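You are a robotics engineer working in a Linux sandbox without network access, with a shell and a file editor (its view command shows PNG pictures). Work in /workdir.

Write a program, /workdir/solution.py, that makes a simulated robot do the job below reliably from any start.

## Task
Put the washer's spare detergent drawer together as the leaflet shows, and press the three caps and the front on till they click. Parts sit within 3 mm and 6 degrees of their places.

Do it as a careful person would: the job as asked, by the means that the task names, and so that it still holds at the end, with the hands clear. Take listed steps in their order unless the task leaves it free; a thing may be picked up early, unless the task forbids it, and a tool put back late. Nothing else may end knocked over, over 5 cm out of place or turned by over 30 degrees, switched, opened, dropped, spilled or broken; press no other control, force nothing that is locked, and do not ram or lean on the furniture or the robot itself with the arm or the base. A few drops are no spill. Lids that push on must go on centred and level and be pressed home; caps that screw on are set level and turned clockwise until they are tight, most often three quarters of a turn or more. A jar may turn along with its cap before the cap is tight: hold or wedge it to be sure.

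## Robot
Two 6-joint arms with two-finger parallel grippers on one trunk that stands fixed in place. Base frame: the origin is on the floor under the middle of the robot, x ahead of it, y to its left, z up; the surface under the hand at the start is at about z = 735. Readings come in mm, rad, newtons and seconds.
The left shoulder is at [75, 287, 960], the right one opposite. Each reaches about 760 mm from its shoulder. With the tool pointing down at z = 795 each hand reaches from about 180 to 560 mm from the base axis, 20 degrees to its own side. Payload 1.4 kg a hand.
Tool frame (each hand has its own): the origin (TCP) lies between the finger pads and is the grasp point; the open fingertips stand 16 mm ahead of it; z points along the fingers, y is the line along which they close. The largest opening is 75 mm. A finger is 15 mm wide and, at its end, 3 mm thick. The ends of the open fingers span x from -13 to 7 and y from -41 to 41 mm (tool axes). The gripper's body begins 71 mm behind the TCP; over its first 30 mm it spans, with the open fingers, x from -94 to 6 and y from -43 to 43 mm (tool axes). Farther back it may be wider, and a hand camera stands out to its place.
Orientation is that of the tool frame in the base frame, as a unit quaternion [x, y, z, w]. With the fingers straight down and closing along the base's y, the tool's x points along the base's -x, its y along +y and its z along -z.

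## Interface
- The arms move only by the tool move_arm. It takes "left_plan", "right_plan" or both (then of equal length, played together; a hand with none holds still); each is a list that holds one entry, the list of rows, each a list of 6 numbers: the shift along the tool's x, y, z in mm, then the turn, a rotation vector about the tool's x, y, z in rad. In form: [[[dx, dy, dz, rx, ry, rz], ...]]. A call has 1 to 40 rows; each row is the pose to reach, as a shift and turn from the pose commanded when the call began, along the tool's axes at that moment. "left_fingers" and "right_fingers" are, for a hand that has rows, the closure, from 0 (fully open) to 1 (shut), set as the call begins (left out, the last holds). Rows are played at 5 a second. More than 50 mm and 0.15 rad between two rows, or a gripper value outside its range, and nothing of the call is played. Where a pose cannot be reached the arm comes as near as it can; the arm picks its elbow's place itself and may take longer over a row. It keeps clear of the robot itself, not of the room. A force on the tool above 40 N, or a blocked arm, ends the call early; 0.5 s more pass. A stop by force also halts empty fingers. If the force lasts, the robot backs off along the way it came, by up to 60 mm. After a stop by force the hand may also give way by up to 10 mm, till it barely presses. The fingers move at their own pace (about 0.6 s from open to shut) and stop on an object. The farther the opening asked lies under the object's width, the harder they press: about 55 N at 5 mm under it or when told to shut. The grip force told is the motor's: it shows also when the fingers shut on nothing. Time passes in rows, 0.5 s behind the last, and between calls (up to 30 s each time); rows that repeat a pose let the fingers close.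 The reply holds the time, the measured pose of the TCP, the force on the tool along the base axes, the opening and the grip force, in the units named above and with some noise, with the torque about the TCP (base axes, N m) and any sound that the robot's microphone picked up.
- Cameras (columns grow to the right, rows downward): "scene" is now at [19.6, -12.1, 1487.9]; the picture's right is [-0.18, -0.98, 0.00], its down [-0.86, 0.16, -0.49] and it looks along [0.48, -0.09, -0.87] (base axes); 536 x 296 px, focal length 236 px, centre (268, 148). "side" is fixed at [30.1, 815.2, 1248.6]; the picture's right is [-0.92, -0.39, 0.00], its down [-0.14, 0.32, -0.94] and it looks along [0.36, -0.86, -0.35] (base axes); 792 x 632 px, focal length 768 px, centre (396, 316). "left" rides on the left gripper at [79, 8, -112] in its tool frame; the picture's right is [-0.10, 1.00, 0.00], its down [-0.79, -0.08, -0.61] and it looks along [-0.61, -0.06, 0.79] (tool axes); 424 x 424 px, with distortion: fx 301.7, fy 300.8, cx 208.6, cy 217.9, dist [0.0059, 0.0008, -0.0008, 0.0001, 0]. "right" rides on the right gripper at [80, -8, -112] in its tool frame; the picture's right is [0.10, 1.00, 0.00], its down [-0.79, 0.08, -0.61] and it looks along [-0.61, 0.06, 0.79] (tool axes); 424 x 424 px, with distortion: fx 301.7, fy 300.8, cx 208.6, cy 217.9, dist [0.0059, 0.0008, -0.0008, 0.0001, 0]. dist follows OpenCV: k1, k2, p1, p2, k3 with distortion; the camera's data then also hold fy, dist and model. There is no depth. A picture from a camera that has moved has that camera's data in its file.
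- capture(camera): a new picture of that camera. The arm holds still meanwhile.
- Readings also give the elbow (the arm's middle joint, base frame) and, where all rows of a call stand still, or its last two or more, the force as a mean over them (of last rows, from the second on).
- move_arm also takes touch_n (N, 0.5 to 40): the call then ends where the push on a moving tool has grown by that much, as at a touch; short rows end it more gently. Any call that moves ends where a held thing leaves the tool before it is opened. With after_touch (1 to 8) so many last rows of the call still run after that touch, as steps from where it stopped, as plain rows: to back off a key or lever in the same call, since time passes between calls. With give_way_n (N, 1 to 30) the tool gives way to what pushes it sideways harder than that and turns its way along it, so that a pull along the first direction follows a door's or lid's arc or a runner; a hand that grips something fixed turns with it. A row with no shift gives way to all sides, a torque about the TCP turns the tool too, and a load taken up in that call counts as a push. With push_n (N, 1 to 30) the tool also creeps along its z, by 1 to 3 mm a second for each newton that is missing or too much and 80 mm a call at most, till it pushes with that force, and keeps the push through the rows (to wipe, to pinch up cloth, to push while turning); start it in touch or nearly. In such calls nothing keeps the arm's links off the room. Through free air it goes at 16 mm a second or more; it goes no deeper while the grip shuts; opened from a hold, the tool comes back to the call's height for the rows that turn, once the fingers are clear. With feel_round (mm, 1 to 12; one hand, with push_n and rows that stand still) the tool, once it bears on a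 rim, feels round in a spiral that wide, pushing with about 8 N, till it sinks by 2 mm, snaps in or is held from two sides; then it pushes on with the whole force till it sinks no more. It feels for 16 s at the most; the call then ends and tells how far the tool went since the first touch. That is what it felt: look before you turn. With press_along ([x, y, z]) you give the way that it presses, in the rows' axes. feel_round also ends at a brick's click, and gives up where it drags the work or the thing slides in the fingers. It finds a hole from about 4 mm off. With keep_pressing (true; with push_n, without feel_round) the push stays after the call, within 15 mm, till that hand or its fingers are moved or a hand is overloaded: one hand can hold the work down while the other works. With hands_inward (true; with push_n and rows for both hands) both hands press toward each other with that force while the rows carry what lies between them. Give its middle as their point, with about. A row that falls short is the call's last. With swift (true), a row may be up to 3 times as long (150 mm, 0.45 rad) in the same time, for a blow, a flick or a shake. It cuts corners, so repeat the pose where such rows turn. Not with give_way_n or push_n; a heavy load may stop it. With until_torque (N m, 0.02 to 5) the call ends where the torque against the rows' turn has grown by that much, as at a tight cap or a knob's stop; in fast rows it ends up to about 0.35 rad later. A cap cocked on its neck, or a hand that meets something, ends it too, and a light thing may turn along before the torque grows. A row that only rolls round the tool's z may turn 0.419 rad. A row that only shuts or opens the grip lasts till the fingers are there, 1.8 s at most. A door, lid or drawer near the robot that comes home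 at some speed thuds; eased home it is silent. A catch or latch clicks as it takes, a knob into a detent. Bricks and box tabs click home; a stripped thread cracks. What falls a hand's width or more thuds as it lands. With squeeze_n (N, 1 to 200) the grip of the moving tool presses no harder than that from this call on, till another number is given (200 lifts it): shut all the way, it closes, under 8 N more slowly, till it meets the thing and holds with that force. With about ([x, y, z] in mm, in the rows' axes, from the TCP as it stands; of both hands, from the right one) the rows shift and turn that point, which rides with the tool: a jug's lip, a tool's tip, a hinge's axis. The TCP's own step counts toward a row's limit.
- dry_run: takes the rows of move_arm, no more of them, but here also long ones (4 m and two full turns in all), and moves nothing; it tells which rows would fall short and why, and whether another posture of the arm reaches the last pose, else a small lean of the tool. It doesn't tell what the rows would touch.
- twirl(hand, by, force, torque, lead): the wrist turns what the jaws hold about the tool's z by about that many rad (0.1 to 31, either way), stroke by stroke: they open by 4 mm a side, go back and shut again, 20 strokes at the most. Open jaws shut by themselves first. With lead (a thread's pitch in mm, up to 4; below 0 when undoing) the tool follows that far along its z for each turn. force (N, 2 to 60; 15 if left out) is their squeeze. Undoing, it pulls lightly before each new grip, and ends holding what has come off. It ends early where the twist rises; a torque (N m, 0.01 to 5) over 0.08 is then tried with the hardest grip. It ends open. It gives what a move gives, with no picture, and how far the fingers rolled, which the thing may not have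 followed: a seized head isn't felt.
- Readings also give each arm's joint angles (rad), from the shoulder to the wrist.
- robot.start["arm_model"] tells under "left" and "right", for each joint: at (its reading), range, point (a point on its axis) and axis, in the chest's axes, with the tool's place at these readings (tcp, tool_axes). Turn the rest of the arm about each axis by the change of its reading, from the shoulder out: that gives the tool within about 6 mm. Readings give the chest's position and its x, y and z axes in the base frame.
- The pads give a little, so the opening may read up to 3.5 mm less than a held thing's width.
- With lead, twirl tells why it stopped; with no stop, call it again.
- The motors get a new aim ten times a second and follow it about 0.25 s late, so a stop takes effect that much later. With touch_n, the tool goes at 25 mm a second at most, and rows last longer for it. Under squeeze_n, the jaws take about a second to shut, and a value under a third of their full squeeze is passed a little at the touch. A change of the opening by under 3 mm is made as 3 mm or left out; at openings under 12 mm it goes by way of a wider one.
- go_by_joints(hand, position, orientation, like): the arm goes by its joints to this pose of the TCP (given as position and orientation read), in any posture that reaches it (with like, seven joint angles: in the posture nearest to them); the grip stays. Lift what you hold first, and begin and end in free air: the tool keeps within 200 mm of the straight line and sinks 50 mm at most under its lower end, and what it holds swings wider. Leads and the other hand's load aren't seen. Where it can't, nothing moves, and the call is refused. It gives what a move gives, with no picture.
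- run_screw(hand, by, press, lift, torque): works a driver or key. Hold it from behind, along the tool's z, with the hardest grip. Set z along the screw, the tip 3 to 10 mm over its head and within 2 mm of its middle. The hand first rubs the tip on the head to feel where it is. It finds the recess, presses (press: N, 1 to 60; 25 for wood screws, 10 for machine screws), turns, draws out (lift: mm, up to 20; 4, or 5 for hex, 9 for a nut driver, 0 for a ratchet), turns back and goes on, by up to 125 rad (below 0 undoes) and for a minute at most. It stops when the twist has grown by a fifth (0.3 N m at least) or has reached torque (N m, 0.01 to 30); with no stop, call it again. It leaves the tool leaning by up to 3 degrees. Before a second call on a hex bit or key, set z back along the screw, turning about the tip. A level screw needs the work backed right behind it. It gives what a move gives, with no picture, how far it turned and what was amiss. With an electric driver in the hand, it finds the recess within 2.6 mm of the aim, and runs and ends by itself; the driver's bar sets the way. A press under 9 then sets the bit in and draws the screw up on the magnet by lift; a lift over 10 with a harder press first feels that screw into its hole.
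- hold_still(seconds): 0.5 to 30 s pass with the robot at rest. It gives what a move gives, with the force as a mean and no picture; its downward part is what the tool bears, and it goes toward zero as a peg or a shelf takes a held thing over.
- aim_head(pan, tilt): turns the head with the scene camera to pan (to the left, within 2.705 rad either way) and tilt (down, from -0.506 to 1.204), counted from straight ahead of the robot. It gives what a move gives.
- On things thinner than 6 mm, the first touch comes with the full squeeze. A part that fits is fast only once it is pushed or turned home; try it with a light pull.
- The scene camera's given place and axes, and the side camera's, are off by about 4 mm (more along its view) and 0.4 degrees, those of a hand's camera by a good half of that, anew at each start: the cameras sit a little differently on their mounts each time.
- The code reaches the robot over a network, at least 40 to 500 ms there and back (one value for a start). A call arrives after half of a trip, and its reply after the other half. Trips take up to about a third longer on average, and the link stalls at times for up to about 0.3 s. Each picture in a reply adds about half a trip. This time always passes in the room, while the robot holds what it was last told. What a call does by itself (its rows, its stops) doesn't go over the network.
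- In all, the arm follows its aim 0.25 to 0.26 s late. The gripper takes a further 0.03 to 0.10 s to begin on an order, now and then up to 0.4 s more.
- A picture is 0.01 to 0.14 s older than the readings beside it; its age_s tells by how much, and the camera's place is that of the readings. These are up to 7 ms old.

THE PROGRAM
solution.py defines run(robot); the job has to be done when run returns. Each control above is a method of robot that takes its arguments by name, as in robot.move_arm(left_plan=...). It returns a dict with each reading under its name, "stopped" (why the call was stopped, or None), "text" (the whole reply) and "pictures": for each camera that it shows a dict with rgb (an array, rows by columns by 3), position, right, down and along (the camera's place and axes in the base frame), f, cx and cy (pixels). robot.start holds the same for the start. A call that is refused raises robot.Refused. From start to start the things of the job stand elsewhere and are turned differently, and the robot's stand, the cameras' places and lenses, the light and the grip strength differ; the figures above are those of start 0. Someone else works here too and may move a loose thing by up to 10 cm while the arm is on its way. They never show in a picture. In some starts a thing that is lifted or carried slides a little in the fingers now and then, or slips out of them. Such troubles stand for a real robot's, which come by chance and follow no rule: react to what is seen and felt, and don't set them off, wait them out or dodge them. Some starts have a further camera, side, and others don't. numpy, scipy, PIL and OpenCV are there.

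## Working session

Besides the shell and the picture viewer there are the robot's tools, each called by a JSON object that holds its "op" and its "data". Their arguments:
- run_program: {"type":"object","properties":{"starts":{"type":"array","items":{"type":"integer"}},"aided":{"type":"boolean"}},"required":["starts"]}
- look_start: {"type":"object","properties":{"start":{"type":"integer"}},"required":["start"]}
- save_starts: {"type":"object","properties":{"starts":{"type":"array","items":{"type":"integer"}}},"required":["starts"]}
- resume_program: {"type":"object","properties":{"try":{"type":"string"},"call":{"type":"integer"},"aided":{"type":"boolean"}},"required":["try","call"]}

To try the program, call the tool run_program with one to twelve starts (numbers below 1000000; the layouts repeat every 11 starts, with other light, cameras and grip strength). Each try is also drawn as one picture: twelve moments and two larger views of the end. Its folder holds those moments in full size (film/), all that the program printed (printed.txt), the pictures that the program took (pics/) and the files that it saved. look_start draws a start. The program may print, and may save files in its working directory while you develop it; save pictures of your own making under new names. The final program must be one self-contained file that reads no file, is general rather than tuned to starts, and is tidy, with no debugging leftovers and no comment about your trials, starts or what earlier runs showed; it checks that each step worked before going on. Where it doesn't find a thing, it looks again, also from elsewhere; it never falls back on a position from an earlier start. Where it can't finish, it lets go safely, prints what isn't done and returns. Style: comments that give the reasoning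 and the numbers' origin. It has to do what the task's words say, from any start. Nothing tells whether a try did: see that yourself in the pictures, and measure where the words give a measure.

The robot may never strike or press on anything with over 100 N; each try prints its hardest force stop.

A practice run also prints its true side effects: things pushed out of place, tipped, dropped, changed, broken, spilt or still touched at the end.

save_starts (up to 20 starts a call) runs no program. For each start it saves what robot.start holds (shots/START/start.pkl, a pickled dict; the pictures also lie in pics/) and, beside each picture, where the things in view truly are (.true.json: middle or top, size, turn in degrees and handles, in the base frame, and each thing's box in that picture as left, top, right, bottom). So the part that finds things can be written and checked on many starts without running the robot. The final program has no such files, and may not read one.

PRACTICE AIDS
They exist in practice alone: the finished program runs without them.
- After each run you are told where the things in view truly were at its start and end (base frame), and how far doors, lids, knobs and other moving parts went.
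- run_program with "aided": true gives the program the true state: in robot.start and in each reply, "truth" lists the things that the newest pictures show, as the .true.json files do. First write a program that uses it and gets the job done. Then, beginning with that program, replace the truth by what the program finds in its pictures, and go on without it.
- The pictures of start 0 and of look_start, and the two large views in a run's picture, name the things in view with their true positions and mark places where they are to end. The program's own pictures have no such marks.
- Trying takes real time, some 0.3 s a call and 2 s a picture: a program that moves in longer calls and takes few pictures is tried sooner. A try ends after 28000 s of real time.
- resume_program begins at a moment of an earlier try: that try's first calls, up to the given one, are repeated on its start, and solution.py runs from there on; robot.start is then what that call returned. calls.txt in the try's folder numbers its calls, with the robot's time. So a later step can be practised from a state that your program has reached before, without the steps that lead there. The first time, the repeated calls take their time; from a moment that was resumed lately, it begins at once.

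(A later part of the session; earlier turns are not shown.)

```bash
cd /workdir; wc -l src/*; cat src/10_geom* src/20_shape* src/25_parts*
```

```text
  100 src/10_geom.py
   78 src/20_shape.py
   48 src/25_parts.py
  207 src/30_view.py
   88 src/40_belief.py
  297 src/50_arm.py
  424 src/60_things.py
  221 src/70_plan.py
  415 src/80_job.py
 1878 total
import itertools
from collections import namedtuple
from functools import cached_property, lru_cache, partial

import cv2
import numpy as np
from numpy.lib.stride_tricks import sliding_window_view
from scipy.linalg import block_diag
from scipy.spatial import ConvexHull
from scipy.spatial.transform import Rotation

cv2.setNumThreads(1)

# ---------------------------------------------------------------- geometry
# Poses are 4 x 4 matrices in mm; all helpers take stacks of them as well.

DEG = np.pi / 180
X, Y, Z = EYE = np.eye(3)
DOWN = np.diag([-1., 1., -1.])      # tool axes with the fingers straight down
norm = np.linalg.norm


def turn(v):
    """Rotation matrices of rotation vectors (Rodrigues' formula)."""
    v = np.asarray(v, float)
    a = norm(v, axis=-1)[..., None, None] / np.pi
    k = np.zeros(v.shape + (3,))
    k[..., (2, 0, 1), (1, 2, 0)] = v
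    k[..., (1, 2, 0), (2, 0, 1)] = -v
    return EYE + np.sinc(a) * k + 0.5 * np.sinc(a / 2) ** 2 * k @ k


def rx(angle):
    return turn(np.multiply.outer(angle, EYE[0]))


def ry(angle):
    return turn(np.multiply.outer(angle, EYE[1]))


def rz(angle):
    return turn(np.multiply.outer(angle, EYE[2]))


def frame(axes=EYE, place=(0, 0, 0)):
    pose = np.zeros(np.broadcast_shapes(np.shape(axes)[:-2], np.shape(place)[:-1]) + (4, 4))
    pose[..., :3, :3], pose[..., :3, 3], pose[..., 3, 3] = axes, place, 1
    return pose


def shift(x=0., y=0., z=0.):
    return frame(place=(x, y, z))


def inverse(pose):
    axes = np.swapaxes(pose[..., :3, :3], -1, -2)
    return frame(axes, -(axes @ pose[..., :3, 3:])[..., 0])


def carry(pose, points):
    """Points (n x 3) given in `pose`, expressed in its parent."""
    return points @ np.swapaxes(pose[..., :3, :3], -1, -2) + pose[..., None, :3, 3]


def to_pose(step):
    """Pose of a six-vector: shift, then rotation vector."""
    step = np.asarray(step, float)
    return frame(turn(step[..., 3:]), step[..., :3])


def to_step(pose):
    spin = Rotation.from_matrix(pose[..., :3, :3].reshape(-1, 3, 3)).as_rotvec()
    return np.concatenate([pose[..., :3, 3], spin.reshape(pose.shape[:-2] + (3,))], -1)


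def adjoint(pose):
    """Maps a small step in `pose` to the same motion as a step in its parent."""
    out = np.kron(np.eye(2), pose[:3, :3])
    out[:3, 3:] = np.cross(pose[:3, 3], pose[:3, :3].T).T
    return out


def between(a, b, share):
    """Poses on the straight way from a to b."""
    return a @ to_pose(np.multiply.outer(share, to_step(inverse(a) @ b)))


def unit(v):
    return v / np.maximum(norm(v, axis=-1, keepdims=True), 1e-9)


def align(a, b):
    """The smallest rotation that turns direction a into direction b."""
    axis = np.cross(a, b)
    return turn(unit(axis) * np.arctan2(norm(axis), np.dot(a, b)))


def grid(*axes):
    """All combinations of the given values, one array for each axis."""
    return [a.ravel() for a in np.meshgrid(*axes, indexing='ij')]


# ------------------------------------------------------------------ shapes

COLOURS = TABLE, WOOD, WHITE, GREY, GREEN, YELLOW, BLUE = range(7)


def box(x0, x1, y0, y1, z0, z1):
    return np.transpose(grid((x0, x1), (y0, y1), (z0, z1))).astype(float)


def drum(radius, z0, z1):
    """An upright cylinder as a prism of 24 sides, true to 0.4 % of its radius."""
    angle, z = grid(np.arange(24) * 15 * DEG, (z0, z1))
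    return np.c_[1.004 * radius * np.c_[np.cos(angle), np.sin(angle)], z]


def chamfered(x0, x1, y0, y1, z0, z1, c):
    """A box with its edges cut off at 45 degrees, to stand for a rounded one."""
    return np.vstack([box(*np.add((x0, x1, y0, y1, z0, z1), np.kron(c * (1 - axis), (1, -1))))
                      for axis in EYE])


class Shape:
    """A union of convex solids, given as (corners, colour), with points on its edges."""

    def __init__(self, solids, spacing=3., creases=True):
        planes, marks = [], []
        for corners, _ in solids:
            hull = ConvexHull(corners)
            planes.append(np.unique(hull.equations.round(6), axis=0))
            for face, k in itertools.product(range(len(hull.simplices)), range(3)):
                other = hull.neighbors[face, k]
                n1, n2 = hull.equations[[face, other], :3]
                a, b = corners[np.delete(hull.simplices[face], k)]
                if other > face and n1 @ n2 < 0.9999 and norm(b - a) > 1:
                    count = max(1, round(norm(b - a) / spacing))
                    marks += [(a + (i + 0.5) / count * (b - a), (b - a) / count, n1, n2)
                              for i in range(count)]
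        self.colours = np.array([colour for _, colour in solids])
        self.planes = np.vstack(planes).astype(np.float32)
        self.first = np.cumsum([0] + [len(p) for p in planes[:-1]])
        self.boxes = [((c.max(0) + c.min(0)) / 2, np.ptp(c, axis=0) / 2) for c, _ in solids]
        corners = np.vstack([c for c, _ in solids])
        self.corners = corners[ConvexHull(corners).vertices]
        self.middle = (corners.max(0) + corners.min(0)) / 2
        self.half = np.ptp(corners, axis=0) / 2
        # An edge shows only where both of its faces lie open to the air.
        point, step, n1, n2 = np.swapaxes(marks, 0, 1)
        cosine = (n1 * n2).sum(1, keepdims=True)
        bare = ~(self.holds(point + 0.1 * (n1 + unit(cosine * n1 - n2)))
                 | self.holds(point + 0.1 * (n2 + unit(cosine * n2 - n1))))
        self.point, self.step, self.n1, self.n2 = point[bare], step[bare], n1[bare], n2[bare]
        self.sharp = (cosine[bare, 0] < 0.5) & creases

    def holds(self, points):
        depth = points @ self.planes[:, :3].T + self.planes[:, 3]
        return (np.maximum.reduceat(depth, self.first, axis=1) < 0).any(1)

    def hit(self, eye, rays):
        """Where each ray (of length 1) first enters a solid, and that solid's colour."""
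        slope = rays.astype(np.float32) @ self.planes[:, :3].T + np.float32(1e-12)
        way = -(self.planes @ np.append(eye, 1).astype(np.float32)) / slope
        enter = np.maximum.reduceat(np.where(slope < 0, way, -np.inf), self.first, axis=1)
        leave = np.minimum.reduceat(np.where(slope > 0, way, np.inf), self.first, axis=1)
        enter[(leave < enter + 0.2) | (leave < 0)] = np.inf
        return enter.min(1), self.colours[enter.argmin(1)]

    def outline(self, eye):
        """Numbers of the edge points in sight, and which of them lie on a rim, where one of the
        two faces is turned away. A round side shows only there."""
        rays = self.point - eye
        # A flat face seen at under 5 degrees mirrors what is behind it, and its far edges vanish.
        least = np.sin(5 * DEG) * self.sharp
        a, b = ((unit(rays) * normal).sum(1) < -least for normal in (self.n1, self.n2))
        seen = np.nonzero(np.where(self.sharp, a | b, a != b))[0]
        seen = seen[self.hit(eye, unit(rays[seen]))[0] > norm(rays[seen], axis=1) - 1]
        return seen, (a != b)[seen]


# The parts' sizes were measured by fitting these solids to hand-camera pictures.
# Each has its origin in the middle of its underside.

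POCKETS = {GREEN: -81., YELLOW: -6., BLUE: 69.}     # x in the shell, told by the floor labels
SLOTS = -54.2, 30.
FLOOR = 3.


def shell_solids():
    walls = [(-120, 120, -62.5, 62.5, 0, FLOOR), (-119, 108, -1, 2, 1, 35)]
    walls += [(-120, 120, y, y + 3, 0, 35) for y in (-62.5, 59.5)]
    walls += [(x, x + 3, -62.5, 62.5, 0, 35) for x in (-120, 117)]
    walls += [(x, x + 3, 1, 61, 1, 35) for x in (-45, 30, 105)]
    walls += [(x + side * 2.4, x + side * 4.4, y, y + 4.6, 1, 31.6)
              for x in SLOTS for side in (-1, 1) for y in (-60.5, -4.6)]
    labels = [(box(x - 30, x + 30, 8.75, 52.75, 1, 3.35), colour) for colour, x in POCKETS.items()]
    return [(box(*wall), WHITE) for wall in walls] + labels


def insert_solids(colour):
    solids = [box(-35.2, 35.2, -28, 28, 0, 3), drum(10, 1, 5.5), drum(4.5, 1, 38.8)]
    solids += [box(-35.2, 35.2, side * 25.2, side * 28, 0, 45.7) for side in (-1, 1)]
    solids += [box(side * 32.4, side * 35.2, -28, 28, 0, 45.7) for side in (-1, 1)]
    return [(solid, colour) for solid in solids]


def cap_solids(colour):
    """A tube with a white ring round it, and a head with a rounded rim."""
    head = np.vstack([drum(11.8, 38.5, 40.9), drum(10.8, 40.9, 41.8)])
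    return [(drum(8.75, 0, 12.5), colour), (drum(8.6, 1, 38), WHITE), (drum(8.75, 14.1, 39), colour), (head, colour)]


def front_solids():
    """A plate with a bridge, a tongue that hangs from it and two cheeks; a stripe and the handle."""
    body = [(-3.8, 13.3, -71.8, 71.8, 0, 52.7), (-13.3, 13.3, -71.8, 71.8, 33, 52.7),
            (-13.3, -9.3, -52.4, 52.4, 19.5, 35)]
    body += [(-13.3, 13.3, side * 64.2, side * 71.8, 0, 52.7) for side in (-1, 1)]
    return [(box(*part), WHITE) for part in body] + [
        (box(-4.1, 5.5, -60.3, 60.3, 52, 53), GREY), (chamfered(9, 20.7, -45, 45, 29.2, 38.8, 2), GREY)]


DIVIDER = [(box(-1.35, 1.35, -28.4, 28.4, 0, 31.7), GREY), (box(-1.35, 1.35, -14.7, 14.7, 1, 55.9), GREY)]
STAND = [(box(*part), WOOD) for side in (-1, 1) for part in (
    (side * 2.4, side * 7, -34.1, 34.1, 0, 11.5), (-7, 7, side * 29.3, side * 34.1, 0, 11.5))]
BOARD = [(box(-380, 380, -117.5, 117.5, 0, 9), WOOD)]
PEG = [(drum(4.5, 0, 12), WOOD)]
```

```bash
cd /workdir; cat src/30_view*
```

```text
# ---------------------------------------------------------------- pictures

# For each colour: mean, spread and correlations of log(red/green), log(blue/green) and
# log(green), sampled from the cameras' pictures under varied light.
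PALETTE = np.array([
    [-.04, -.17, 5.24, .026, .031, .15, -.3, -.1, .6], [.13, -.28, 5.30, .05, .065, .17, -.8, -.8, .6],
    [.06, -.10, 5.29, .033, .048, .20, -.7, -.5, .6], [.11, -.15, 4.75, .045, .05, .22, -.7, -.5, .4],
    [-.48, -.51, 4.80, .18, .12, .35, .8, .3, .3], [.22, -1.11, 5.0, .075, .31, .33, -.66, -.84, .36],
    [-.34, .32, 4.65, .13, .105, .33, -.86, .5, -.7]]).reshape(-1, 3, 3)
ALIKE = np.eye(len(COLOURS), dtype=np.float32)
ALIKE[WHITE, GREY] = ALIKE[GREY, WHITE] = 0.5       # white in shadow looks like grey in full light
BEARINGS = 10               # edge directions that the search tells apart
SCATTER = np.outer(np.arange(400), (0.754878, 0.569840)) % 1    # spread evenly over a square


def camera_pose(picture):
    axes = np.transpose([picture['right'], picture['down'], picture['along']])
    return frame(Rotation.from_matrix(axes).as_matrix(), picture['position'])


def blur(image, sigma):
    return cv2.GaussianBlur(image, (0, 0), sigma)


class View:
    """One picture with its lens. `free` marks the pixels that the robot doesn't cover.

    Poses are in the camera's frame; `others` are (shape, pose) of things that may hide one.
    """

    def __init__(self, picture, camera=None):
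        self.camera = camera
        self.focal = np.array([picture['f'], picture.get('fy', picture['f'])])
        self.centre = np.array([picture['cx'], picture['cy']]) - 0.5
        self.lens = picture.get('dist', np.zeros(5))
        self.image = blur(picture['rgb'].astype(np.float32), 0.5)
        self.size = np.array(self.image.shape[1::-1])
        self.free = np.ones(self.image.shape[:2], np.uint8)

    def project(self, points):
        """Pixels of points (OpenCV's lens model)."""
        k1, k2, p1, p2 = self.lens[:4]
        flat = np.clip(points[..., :2] / np.maximum(points[..., 2:], 1), -3, 3)
        r2 = (flat * flat).sum(-1, keepdims=True)
        flat = flat * (1 + k1 * r2 + k2 * r2 * r2 + 2 * flat @ [[p2], [p1]]) + r2 * [p2, p1]
        return flat * self.focal + self.centre

    def ray(self, pixels):
        rays = np.insert((pixels - self.centre) / self.focal, 2, 1, axis=-1)
        rays[..., :2] += (pixels - self.project(rays)) / self.focal
        return unit(rays)

    def read(self, image, pixels):
        u, v = np.moveaxis(np.clip(pixels, 0, self.size - 1).round().astype(int), -1, 0)
        return image[..., v, u]

    def shows(self, pixels):
        return ((pixels > 3) & (pixels < self.size - 4)).all(-1) & (self.read(self.free, pixels) > 0)

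    def silhouette(self, corners, pose):
        mask = np.zeros_like(self.free)
        outline = cv2.convexHull(self.project(carry(pose, corners)).round().astype(np.int32))
        return cv2.fillConvexPoly(mask, outline, 1)

    @cached_property
    def colours(self):
        """For each colour, the chance that a pixel has it (Student's t, 5 degrees of freedom)."""
        logs = np.log(self.image + 20) @ np.float32([[1, 0, 0], [-1, -1, 1], [0, 1, 0]])
        chances = []
        for mean, spread, (a, b, c) in PALETTE:
            root = np.linalg.cholesky(np.outer(spread, spread) * [[1, a, b], [a, 1, c], [b, c, 1]])
            far = (logs - np.float32(mean)) @ np.float32(np.linalg.inv(root).T)
            chances.append((1 + (far * far).sum(-1) / 5) ** -4 / np.float32(root.diagonal().prod()))
        # The added 1 stands for all colours that aren't in the palette.
        return np.array(chances) / (sum(chances) + 1) * self.free

    @cached_property
    def contours(self):
        """For each direction, how much of an edge (0 to 1) runs by a pixel."""
        du, dv = (cv2.Sobel(self.image, -1, *order, scale=1 / 8) for order in ((1, 0), (0, 1)))
        uu, uv, vv = (du * du).sum(-1), (du * dv).sum(-1), (dv * dv).sum(-1)
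        maps = []
        for angle in np.arange(BEARINGS) * np.pi / BEARINGS:
            c, s = float(np.cos(angle)), float(np.sin(angle))
            across = np.abs(c * c * uu + 2 * c * s * uv + s * s * vv)
            clean = np.sqrt(across) - 1.5 * np.sqrt(np.abs(uu + vv - across))
            maps.append(blur(np.clip(clean / 12, 0, 1) * self.free, 0.8))
        return np.array(maps)

    def unhidden(self, points, others):
        clear = np.ones(len(points), bool)
        for other, where in others:
            way = other.hit(inverse(where)[:3, 3], unit(points) @ where[:3, :3])[0]
            clear &= way > norm(points, axis=1) - 3
        return clear

    def edges(self, shape, pose, others=()):
        """Points, lengths, pixels and picture normals of the shape's edges in sight, and for
        each 1 or -1 if its normal points out of or into the shape, 0 at a crease."""
        seen, rim = shape.outline(inverse(pose)[:3, 3])
        points = carry(pose, shape.point[seen])
        pixels = self.project(points)
        along = self.project(points + unit(shape.step[seen]) @ pose[:3, :3].T) - pixels
        # An edge that points at the camera has no direction in the picture.
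        keep = self.shows(pixels) & (norm(along, axis=1) * points[:, 2] > 0.3 * self.focal[0])
        keep[keep] = self.unhidden(points[keep], others)
        normals = unit(along[keep])[:, ::-1] * (-1, 1)
        seen, pixels = seen[keep], pixels[keep]
        beside = self.project(carry(pose, (shape.point + shape.n1 + shape.n2)[seen])) - pixels
        outward = np.sign((beside * normals).sum(1)) * rim[keep]
        return shape.point[seen], norm(shape.step[seen], axis=1), pixels, normals, outward

    def faces(self, shape, pose, others=()):
        """Pixels spread over the shape's faces in sight, their colours, and whether enough of
        it shows for a fit: a fifth, or 5000 pixels."""
        outline = self.project(carry(pose, shape.corners))
        framed = np.clip(outline, 0, self.size)
        pixels = framed.min(0) + SCATTER * np.ptp(framed, axis=0)
        rays = self.ray(pixels)
        way, colours = shape.hit(inverse(pose)[:3, 3], rays @ pose[:3, :3])
        keep = np.isfinite(way) & self.shows(pixels)
        keep[keep] = self.unhidden(rays[keep] * way[keep, None], others)
        area = keep.mean() * np.ptp(framed, axis=0).prod()
        return pixels[keep], colours[keep], area > min(5000, 0.2 * np.isfinite(way).mean() * np.ptp(outline, axis=0).prod())

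    def agreement(self, shape, pose, others=(), colours=None):
        """How well (0 to 1) the picture has the shape's colours where the shape would be."""
        pixels, wanted, _ = self.faces(shape, pose, others)
        chances = self.read(self.colours if colours is None else colours, pixels)
        return (chances.T * ALIKE[wanted]).sum() / max(len(pixels), 1)

    def slide(self, shape, poses, reach, others=(), colours=None):
        """Slides each pose over the picture, by up to `reach` pixels, to where its colours
        and edges suit best. Gives (score, pose), the best first."""
        stride = 1 + reach // 20
        reach -= reach % stride
        colours = np.tensordot(ALIKE, self.colours if colours is None else colours, 1)
        maps = np.pad(np.concatenate([colours, self.contours]), ((0, 0), (reach, reach), (reach, reach)))
        windows = sliding_window_view(maps, (2 * reach + 1,) * 2, (1, 2))[..., ::stride, ::stride]
        found = []
        for pose in poses:
            rims, normals = self.edges(shape, pose, others)[2:4]
            pixels, wanted, _ = self.faces(shape, pose, others)
            if min(len(rims), len(pixels)) < 6:
                continue
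            bearings = np.round(np.arctan2(*normals.T[::-1]) / np.pi * BEARINGS).astype(int) % BEARINGS
            score = sum(windows[(layers, *spots.round().astype(int).T[::-1])].mean(0)
                        for layers, spots in ((wanted, pixels), (len(COLOURS) + bearings, rims)))
            move = np.array(np.unravel_index(score.argmax(), score.shape))[::-1] * stride - reach
            # Turned about the camera, a shape keeps its looks.
            swing = align(self.ray(pixels.mean(0)), self.ray(pixels.mean(0) + move))
            found.append((score.max(), frame(swing) @ pose))
        return sorted(found, key=lambda entry: -entry[0])

    def match(self, pixels, normals, reach):
        """The nearest strong edge across each point: its offset in pixels and a weight."""
        steps = np.arange(-reach - 1.5, reach + 1.6, 0.5)
        lines = pixels[:, None] + steps[:, None] * normals[:, None]
        profile = 0
        for aside in (-1, 0, 1):
            where = (lines + aside * normals[:, None, ::-1] * (1, -1)).astype(np.float32)
            profile += cv2.remap(self.image, where, None, cv2.INTER_CUBIC,
                                 borderMode=cv2.BORDER_REPLICATE) / 3
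        slope = norm(profile[:, 2:] - profile[:, :-2], axis=2)
        before, here, after = slope[:, :-2], slope[:, 1:-1], slope[:, 2:]
        # Grain gives slopes of up to 4 levels a pixel; 20 is a plain edge.
        strength = np.where((here > before) & (here >= after) & (here > 4), np.minimum(here / 20, 1), 0)
        offset = steps[2:-2] + 0.25 * (before - after) / np.minimum(before - 2 * here + after, -1e-6)
        best = (strength * np.exp(-0.5 * (steps[2:-2] / (0.6 * reach)) ** 2)).argmax(1)
        rows = np.arange(len(best))
        return np.where(strength[rows, best] > 0, offset[rows, best], 0), strength[rows, best]

    def fit(self, shape, pose, guess, spread, others=(), reaches=(4, 3, 2, 2)):
        """Pulls a shape's edges onto the picture's, held by `guess` with covariance `spread`.

        Gives the pose, the share of edges that match and the edges' information matrix.
        """
        # Blur makes thin things look up to half a pixel stouter, which mustn't pass for nearness;
        # so the swelling of the outline is a seventh unknown.
        hold, swell = block_diag(np.linalg.inv(spread), 1 / 0.4 ** 2), 0.
        for reach in reaches:
            points, lengths, pixels, normals, outward = self.edges(shape, pose, others)
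            if len(points) < 6:
                return guess, 0., np.zeros((6, 6))
            offset, strength = self.match(pixels, normals, reach)
            target = pixels + offset[:, None] * normals
            for _ in range(3):
                seen = carry(pose, points)
                miss = ((self.project(seen) - target) * normals).sum(1) + swell * outward
                pull = np.c_[normals, -(normals * seen[:, :2]).sum(1) / seen[:, 2]]
                pull = pull * self.focal[0] / seen[:, 2:] @ pose[:3, :3]
                slope = np.c_[pull, np.cross(points, pull), outward]
                # Neighbours err alike: 6 pixels of edge count as one reading good to 0.6.
                weight = (strength * np.minimum(lengths * self.focal[0] / seen[:, 2] / 6, 1)
                          / 0.6 ** 2 / (1 + (miss / (0.3 * reach)) ** 2))
                information = slope.T @ (slope * weight[:, None])
                astray = np.append(to_step(inverse(guess) @ pose), swell)
                step = -np.linalg.solve(information + hold, slope.T @ (weight * miss) + hold @ astray)
                pose, swell = pose @ to_pose(step[:6]), swell + step[6]
        information = (information - np.outer(information[6], information[6]) / (information + hold)[6, 6])[:6, :6]
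        self.swell = swell  # DEV
        # A long thing's short ends alone tell how far along it lies, so rare directions count more.
        lengths = lengths / np.sqrt((normals @ normals.T) ** 4 @ lengths)
        share = (strength * np.exp(-0.5 * (miss / 0.7) ** 2)) @ lengths / lengths.sum()
        return pose, share, information
```

```bash
cd /workdir; cat src/40_belief* src/50_arm*
```

```text
# ------------------------------------------------------------------ belief

def spreads(shifts, degrees):
    """Standard deviations of a pose, from mm and degrees."""
    return np.r_[np.ones(3) * shifts, np.ones(3) * degrees * DEG]


class Belief:
    """One Kalman filter over the errors of the arms and cameras and the poses of the things.

    The readings are off by up to 2 cm and 7 degrees and the fits leave under 1 mm, so
    everything is aimed by what the cameras see; the filter carries that from look to look.
    """

    def __init__(self):
        self.covariance = np.zeros((0, 0))
        self.members = []

    def enrol(self, member, spread):
        first = len(self.covariance)
        self.covariance = block_diag(self.covariance, np.diag(spread ** 2))
        self.members.append(member)
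        return np.arange(first, first + len(spread))

    def loosen(self, entries, covariance, afresh=False):
        if afresh:
            self.covariance[entries] = self.covariance[:, entries] = 0
        self.covariance[np.ix_(entries, entries)] += covariance

    def learn(self, slope, spread, step, information):
        """Takes in a fit that moved a pose by `step` from its forecast (covariance `spread`)."""
        gain = self.covariance @ slope.T @ np.linalg.inv(spread)
        left = np.linalg.inv(information + np.linalg.inv(spread))
        self.covariance -= gain @ (spread - left) @ gain.T
        self.covariance = (self.covariance + self.covariance.T) / 2
        for member in self.members:
            member.correct(gain[member.entries] @ step)


class Node:
    """A pose that rides on a parent: an arm, another node, or None for the room."""

    def __init__(self, belief, parent=None, local=frame(), spread=np.zeros(6)):
        self.belief, self.parent, self.local = belief, parent, local
        self.entries = belief.enrol(self, spread)

    @property
    def pose(self):
        return self.parent.pose @ self.local if self.parent else self.local

    def slope(self):
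        """How a small step of this pose depends on the filter's entries."""
        own = np.eye(len(self.belief.covariance))[self.entries]
        return own + adjoint(inverse(self.local)) @ self.parent.slope() if self.parent else own

    def correct(self, step):
        self.local = self.local @ to_pose(step)

    def seen_from(self, other):
        """This pose in another's frame, and its slope."""
        if other is None:
            return self.pose, self.slope()
        pose = inverse(other.pose) @ self.pose
        return pose, self.slope() - adjoint(inverse(pose)) @ other.slope()

    def attach(self, parent, symmetry=frame()):
        """Goes over to another parent, or to other axes of a symmetric thing, without moving."""
        pose, slope = self.seen_from(parent)
        change = np.eye(slope.shape[1])
        change[self.entries] = adjoint(inverse(symmetry)) @ slope
        self.belief.covariance = change @ self.belief.covariance @ change.T
        self.parent, self.local = parent, pose @ symmetry

    def noise(self, spread, local=None):
        """Covariance of this pose for spreads given along the parent's axes. What rides on an
        arm pivots about the TCP, anything else about its own origin."""
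        local = self.local if local is None else local
        change = adjoint(inverse(local if isinstance(self.parent, Arm) else frame(local[:3, :3])))
        return change @ np.diag(spread ** 2) @ change.T

    def loosen(self, spread):
        self.belief.loosen(self.entries, self.noise(spread))

    def put(self, parent, local, spread):
        self.parent, self.local = parent, local
        self.belief.loosen(self.entries, self.noise(spread), afresh=True)


# -------------------------------------------------------------------- arms
# Joints: azimuth, shoulder, elbow, wrist pitch, wrist side, roll. The lengths (mm) are
# those of robot.start['arm_model'].

UPPER_ARM, FOREARM, WRIST, BEND = 264., 252.24, 74., 0.24017
TCP = np.array([44., 0, 166.2])                 # from the wrist's centre, in the tool's axes
HIGH = np.array([0, 0, 1.75, 1.25, 0, 0])       # hand drawn in, 26 cm over the table
STIFFNESS = np.array([80., 80, 80, 10, 10, 10]) * 1000      # N mm / rad, from presses on the table
APPROACH = np.array([0.5, 1, 0.6, -1.5, 0.5, 0.5])      # how the joints turn in a fine approach: about straight down
FULL_WIDTH = 75.

# A finger's cuts along the tool's z: (z, least x, thickness), from its outline in the pictures.
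FINGER = np.array([(16, -6.2, 2.7), (-10.5, -27, 7.5), (-34, -50, 17.3), (-60, -95, 28)])


class Trouble(Exception):
    """A step didn't go as planned."""


class Blocked(Trouble):
    """No grip on a part leads anywhere."""

    def __init__(self, part):
        super().__init__(f'the {part.name} can\'t be gripped')
        self.part = part


def finger_solids(width):
    solids = []
    for side in (-1, 1):
        cuts = [box(x, 5.5, side * width / 2, side * (width / 2 + thick), z, z)[::2] for z, x, thick in FINGER]
        solids += [(np.vstack(pair), GREY) for pair in zip(cuts, cuts[1:])]
    return solids


def densify(way):
    """Joint angles along a way, at most 3 degrees apart."""
    parts = [np.linspace(a, b, 2 + int(np.abs(b - a).max() / (3 * DEG)))[1:] for a, b in zip(way, way[1:])]
    return np.vstack([way[0], *parts])


def link_angles(q):
    """How far the upper arm, the forearm and the wrist lean from upright."""
    return np.cumsum(q[..., 1:4], -1) - (0, BEND, 0)


def weight_torque(q):
    """Torque of the arm's weight on each joint (N m), for links of 1.5, 1.0 and 0.9 kg."""
    lean = link_angles(q)
    torque = np.zeros(q.shape)
    torque[..., 3:0:-1] = np.cumsum((np.sin(lean) * (7.9, 4.5, 1.4))[..., ::-1], -1)
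    torque[..., 4] = -0.5 * np.sin(q[..., 4]) * np.cos(lean[..., 2])
    return torque


def friction(q):
    """How far each joint trails its command while it moves (measured in free moves)."""
    return ((0.28, 0.37, 0.7, 0.55, 0.75, 0.65) + np.abs(weight_torque(q)) * (0, 0.1, 0.05, 0.3, 0.2, 0)) * DEG


class Arm:
    """An arm's kinematics, its errors and its plain moves.

    The errors are five sets of six: joint offsets, sag under weight, a shift and turn of
    the hand along the room's axes, gear play, and what each move adds by chance. Their
    spreads come from comparing readings with pictures of the shell from many sides.
    """
    OFFSET, SAG, DRIFT, PLAY, CHANCE = np.arange(30).reshape(5, 6)
    SPREAD = np.r_[np.array([.6, 1.2, .9, 2.2, 1, 2.4, 0, .1, .1, .1, .1, 0]) * DEG,
                   spreads((6, 3, 4), (.7, .4, .4)), np.full(6, .08 * DEG), np.full(6, .04 * DEG)]

    def __init__(self, robot, side, belief):
        self.robot, self.side, self.belief = robot, side, belief
        left = side == 'left'
        self.base = np.array([60, 300 if left else -300, 960.])
        self.signs = np.array([-1, 1, 1, 1, 1, -1] if left else [1, 1, 1, 1, -1, 1])
        self.limits = np.sort(self.from_readings(np.transpose(robot.start['arm_model'][side]['range'])), 0)
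        self.parking = HIGH + (85 * DEG * np.sign(self.base[1]), 0, 0, 0, 0, 0)
        self.reply = robot.start
        self.command = self.read_pose()
        self.heading = np.zeros(6)      # the way that each joint moved last
        self.trim = np.zeros(6)         # what the last fine approach needed beyond friction()
        self.error = np.zeros(30)
        self.error[self.PLAY[0]] = -0.15 * DEG
        self.entries = belief.enrol(self, self.SPREAD)
        mount = inverse(self.command) @ camera_pose(robot.start['pictures'][side])
        self.camera = Node(belief, self, mount, spreads(2.5, 0.25))
        self.aim = None                 # the command that ended the last fine approach
        self.held, self.held_width = None, 0.
        self.snapped = False            # whether a snap was heard since this was last cleared

    def from_readings(self, angles):
        """The third of the seven readings is a dummy; the side joint reads 90 degrees when straight."""
        return (np.delete(angles, 2, -1) - (0, 0, 0, 0, np.pi / 2, 0)) * self.signs

    def read_pose(self):
        axes = Rotation.from_quat(self.reply[self.side + '_orientation']).as_matrix()
        return frame(axes, self.reply[self.side + '_position'])

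    @property
    def q(self):
        return self.from_readings(self.reply[self.side + '_joint angles'])

    @property
    def width(self):
        return self.reply[self.side + '_width']

    @property
    def holding(self):
        """Empty fingers shut to 0; the thinnest part keeps them over 2 mm apart."""
        return self.width > max(1.2, self.held_width - 4)

    def forward(self, q):
        """The tool's pose as it is read at these joint angles."""
        lean = link_angles(q)
        out = 20 + np.sin(lean) @ (UPPER_ARM, FOREARM, WRIST)
        up = np.cos(lean) @ (UPPER_ARM, FOREARM, WRIST)
        axes = rz(q[..., 0]) @ ry(lean[..., 2] - np.pi) @ rx(q[..., 4]) @ DOWN @ rz(q[..., 5])
        wrist = np.stack([out * np.cos(q[..., 0]), out * np.sin(q[..., 0]), up], -1)
        return frame(axes, self.base + wrist + axes @ TCP)

    def backward(self, pose):
        """Joint angles that read as this pose; out of reach, the elbow comes out straight."""
        x, y, z = np.moveaxis(pose[..., :3, 3] - pose[..., :3, :3] @ TCP - self.base, -1, 0)
        azimuth = np.arctan2(y, x)
        axes = rz(-azimuth) @ pose[..., :3, :3]
        lean = np.arctan2(axes[..., 0, 2], axes[..., 2, 2]) % (2 * np.pi)
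        out, up = np.hypot(x, y) - 20 - WRIST * np.sin(lean), z - WRIST * np.cos(lean)
        cosine = (out ** 2 + up ** 2 - UPPER_ARM ** 2 - FOREARM ** 2) / (2 * UPPER_ARM * FOREARM)
        knee = np.arccos(np.clip(cosine, -1, 1))
        shoulder = np.arctan2(out, up) - np.arctan2(FOREARM * np.sin(knee), UPPER_ARM + FOREARM * np.cos(knee))
        return np.stack([azimuth, shoulder, knee + BEND, lean - shoulder - knee - BEND,
                         np.arcsin(np.clip(axes[..., 1, 2], -1, 1)),
                         np.arctan2(axes[..., 1, 0], axes[..., 1, 1])], -1)

    def slack(self, q):
        """The angle left to the nearest joint limit, or to an elbow that is nearly straight."""
        to_limits = np.minimum(q - self.limits[0], self.limits[1] - q).min(-1)
        return np.minimum(to_limits, q[..., 2] - BEND - 0.3)

    def joint_error(self, q, error):
        return (error[..., self.OFFSET] + error[..., self.SAG] * weight_torque(q)
                + error[..., self.PLAY] * self.heading + error[..., self.CHANCE])

    def true_pose(self, q, error=None):
        error = self.error if error is None else error
        pose, drift = self.forward(q + self.joint_error(q, error)), error[..., self.DRIFT]
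        return frame(turn(drift[..., 3:]) @ pose[..., :3, :3], pose[..., :3, 3] + drift[..., :3])

    def solve(self, pose):
        """The readings at which the tool truly has this pose."""
        drift = self.error[self.DRIFT]
        q = self.backward(frame(turn(-drift[3:]) @ pose[..., :3, :3], pose[..., :3, 3] - drift[:3]))
        return q - self.joint_error(q - self.joint_error(q, self.error), self.error)

    @property
    def pose(self):
        return self.true_pose(self.q)

    def slope(self):
        slope = np.zeros((6, len(self.belief.covariance)))
        nudged = self.true_pose(self.q, self.error + 1e-5 * np.eye(30))
        slope[:, self.entries] = to_step(inverse(self.pose) @ nudged).T / 1e-5
        return slope

    def correct(self, step):
        self.error = self.error + step

    def note(self, reply):
        """Takes new readings. The error model fits only nearby: it loses 1 mm in 20 degrees."""
        before, self.reply = self.q, reply
        self.snapped |= any(sound in str(reply.get('heard')) for sound in ('snap', 'click'))
        change = self.q - before
        moved = np.abs(change) > 0.25 * DEG
        self.error[self.CHANCE[moved]] = 0
        self.belief.loosen(self.entries[self.CHANCE[moved]], np.diag(self.SPREAD[self.CHANCE[moved]] ** 2), True)
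        self.belief.loosen(self.entries[self.DRIFT], np.diag(spreads(1, 0.15) ** 2) * norm(change) / (20 * DEG))
        self.heading = np.where(moved, np.sign(change), self.heading)

    def play(self, rows, width=None, **options):
        """Commands these joint angles one after the other."""
        goals = self.forward(np.clip(rows, self.limits[0] + DEG, self.limits[1] - DEG))
        poses = []
        for a, b in zip([self.command, *goals], goals):
            # A row may be 50 mm and 0.15 rad long.
            step = to_step(inverse(a) @ b)
            count = 1 + int(max(norm(step[:3]) / 48, norm(step[3:]) / 0.145))
            poses += list(between(a, b, np.arange(1, count + 1) / count))
        if width is not None:
            options[self.side + '_fingers'] = float(np.clip(1 - width / FULL_WIDTH, 0, 1))
        for first in range(0, len(poses), 40):
            part = np.array(poses[first:first + 40])
            plan = to_step(inverse(self.command) @ part).round(5).tolist()
            self.note(self.robot.move_arm(**{self.side + '_plan': [plan]}, **options))
            self.command = part[-1]
            REPLY(self)  # DEV
            if self.reply['stopped'] or 'out of reach' in self.reply['text']:
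                reason = self.reply['stopped'] or 'out of reach'
                self.reset_command()
                raise Trouble(f'the {self.side} arm halted: {reason}')
            if self.held and not self.holding:
                raise Trouble(f'the {self.held.name} slipped out of the fingers')

    def reset_command(self):
        """After a halt the command is unknown; going by joints to the present pose sets it anew."""
        self.command = self.read_pose()
        try:
            self.note(self.robot.go_by_joints(
                hand=self.side, position=self.command[:3, 3].tolist(), like=self.reply[self.side + '_joint angles'],
                orientation=Rotation.from_matrix(self.command[:3, :3]).as_quat().tolist()))
        except self.robot.Refused:
            pass

    def bend(self, q, force, point):
        """What to add to the joints' commands for a downward force at this point of the tool."""
        heights = carry(self.forward(q[..., None, :] + 1e-5 * np.eye(7, 6)), point[None])[..., 0, 2]
        return force * (heights[..., 6:] - heights[..., :6]) / 1e-5 / STIFFNESS

    def carrying(self, q):
        """Commands that keep the joints at these angles under the held thing's weight."""
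        if not self.held:
            return q
        return q - self.bend(q, self.held.weight, carry(self.held.local, self.held.shape.middle[None])[0])

    def move(self, way, width=None, speed=40.):
        """Goes through these joint angles at `speed` mm a row, leading each joint by its friction."""
        way = densify([self.q, *way])
        poses = self.forward(way)
        steps = to_step(inverse(poses[:-1]) @ poses[1:])
        # 0.003 rad of turn count as one mm of way.
        length = np.cumsum(np.r_[0, np.maximum(norm(steps[:, :3], axis=1), norm(steps[:, 3:], axis=1) / 0.003)])
        count = 2 + int(length[-1] / speed)
        share = np.convolve(np.ones(count) / count, (0.3, 0.4, 0.2, 0.1)).cumsum()      # eased in and out
        rows = np.transpose([np.interp(share * length[-1], length, joint) for joint in way.T])
        lead = friction(rows) * np.clip(np.diff(rows, axis=0, prepend=way[:1]) / (0.05 * DEG), -1, 1)
        lead[-3:] = lead[-4]
        rows = self.carrying(rows)
        self.play([*(rows + lead), rows[-1] + lead[-1], rows[-1]], width)

    def line(self, *poses, speed=15.):
        """Goes straight from pose to pose."""
        legs = [between(a, b, np.linspace(0, 1, 6)[1:]) for a, b in zip([self.pose, *poses], poses)]
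        self.move(self.solve(np.concatenate(legs)), speed=speed)

    def settle(self, pose, point, within, tries=2):
        """Brings `point` of the tool to its place in `pose`, coming from 2 cm higher up.

        Friction leaves a joint anywhere within a degree of its command, but the same slow
        approach repeats to about 0.5 mm, so it is repeated with what it lacked added.
        """
        for attempt in range(tries):
            goal = self.carrying(self.solve(pose))
            lead = friction(goal) * np.sign(APPROACH) + self.trim
            back = np.outer(0.6 ** np.arange(8), -2.4 * DEG * APPROACH)
            first = goal + back[0] - friction(goal) * np.sign(APPROACH)
            self.aim = goal + lead
            self.play([(self.q + first) / 2, first, first, *(goal + back[1:] + lead), self.aim, self.aim])
            lacking = self.solve(pose) - self.q
            self.trim = np.clip(self.trim + 0.6 * np.clip(lacking, -DEG, DEG), -2 * DEG, 2 * DEG)
            miss = carry(self.pose, point[None])[0] - carry(pose, point[None])[0]
            LOG('   settle', miss.round(2), (lacking / DEG).round(2), (self.trim / DEG).round(2))  # DEV
            if np.abs(miss * (1, 1, 0.3)).max() < within and np.abs(lacking).max() < 0.6 * DEG:
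                break

    def descend(self, depth):
        """Goes on from a fine approach, straight down, with the command that served there."""
        line = frame(place=np.outer((0, 0.2, 0.4, 0.6, 0.8, 1, 1), -Z * depth)) @ self.pose
        goals = self.solve(line)
        self.play(self.aim + goals[1:] - goals[0])

    def relax(self, width=None, **options):
        """Takes the command back to where the arm is, and sets the fingers."""
        self.play([self.q] * (2 if width is None else 7), width, **options)

    def press(self, start, way, strongest):
        """From a touch at `start`, presses the fingertips straight down till something snaps.

        The wrist is soft, so each joint is commanded ahead by the bend that the force gives it.
        The force grows by 2.5 N only while nothing yields, lest the arm shoot forward like a
        spring; once the tips have gone all the `way`, 8 N more are enough.
        """
        force, depth, tips = 4., 0., Z * FINGER[0, 0]
        while force <= strongest and not self.snapped:
            q = self.solve(shift(z=-depth - 2) @ start)
            self.play([q + self.bend(q, force - 1, tips), q + self.bend(q, force, tips)])
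            before, depth = depth, max(depth, start[2, 3] - self.pose[2, 3])
            LOG('   press', force, (to_step(inverse(start) @ self.pose) / spreads(1, 1)).round(1), self.reply[self.side + '_wrist_force'], self.snapped)  # DEV
            if depth > way:
                strongest = min(strongest, force + 8)
            if depth < before + 1:
                force += 2.5
            if depth > min(way, 30) + 8:
                break
        q = self.solve(shift(z=-depth) @ start)
        self.play([q + self.bend(q, share * force, tips) for share in (0.6, 0.3, 0.1, 0)])
```

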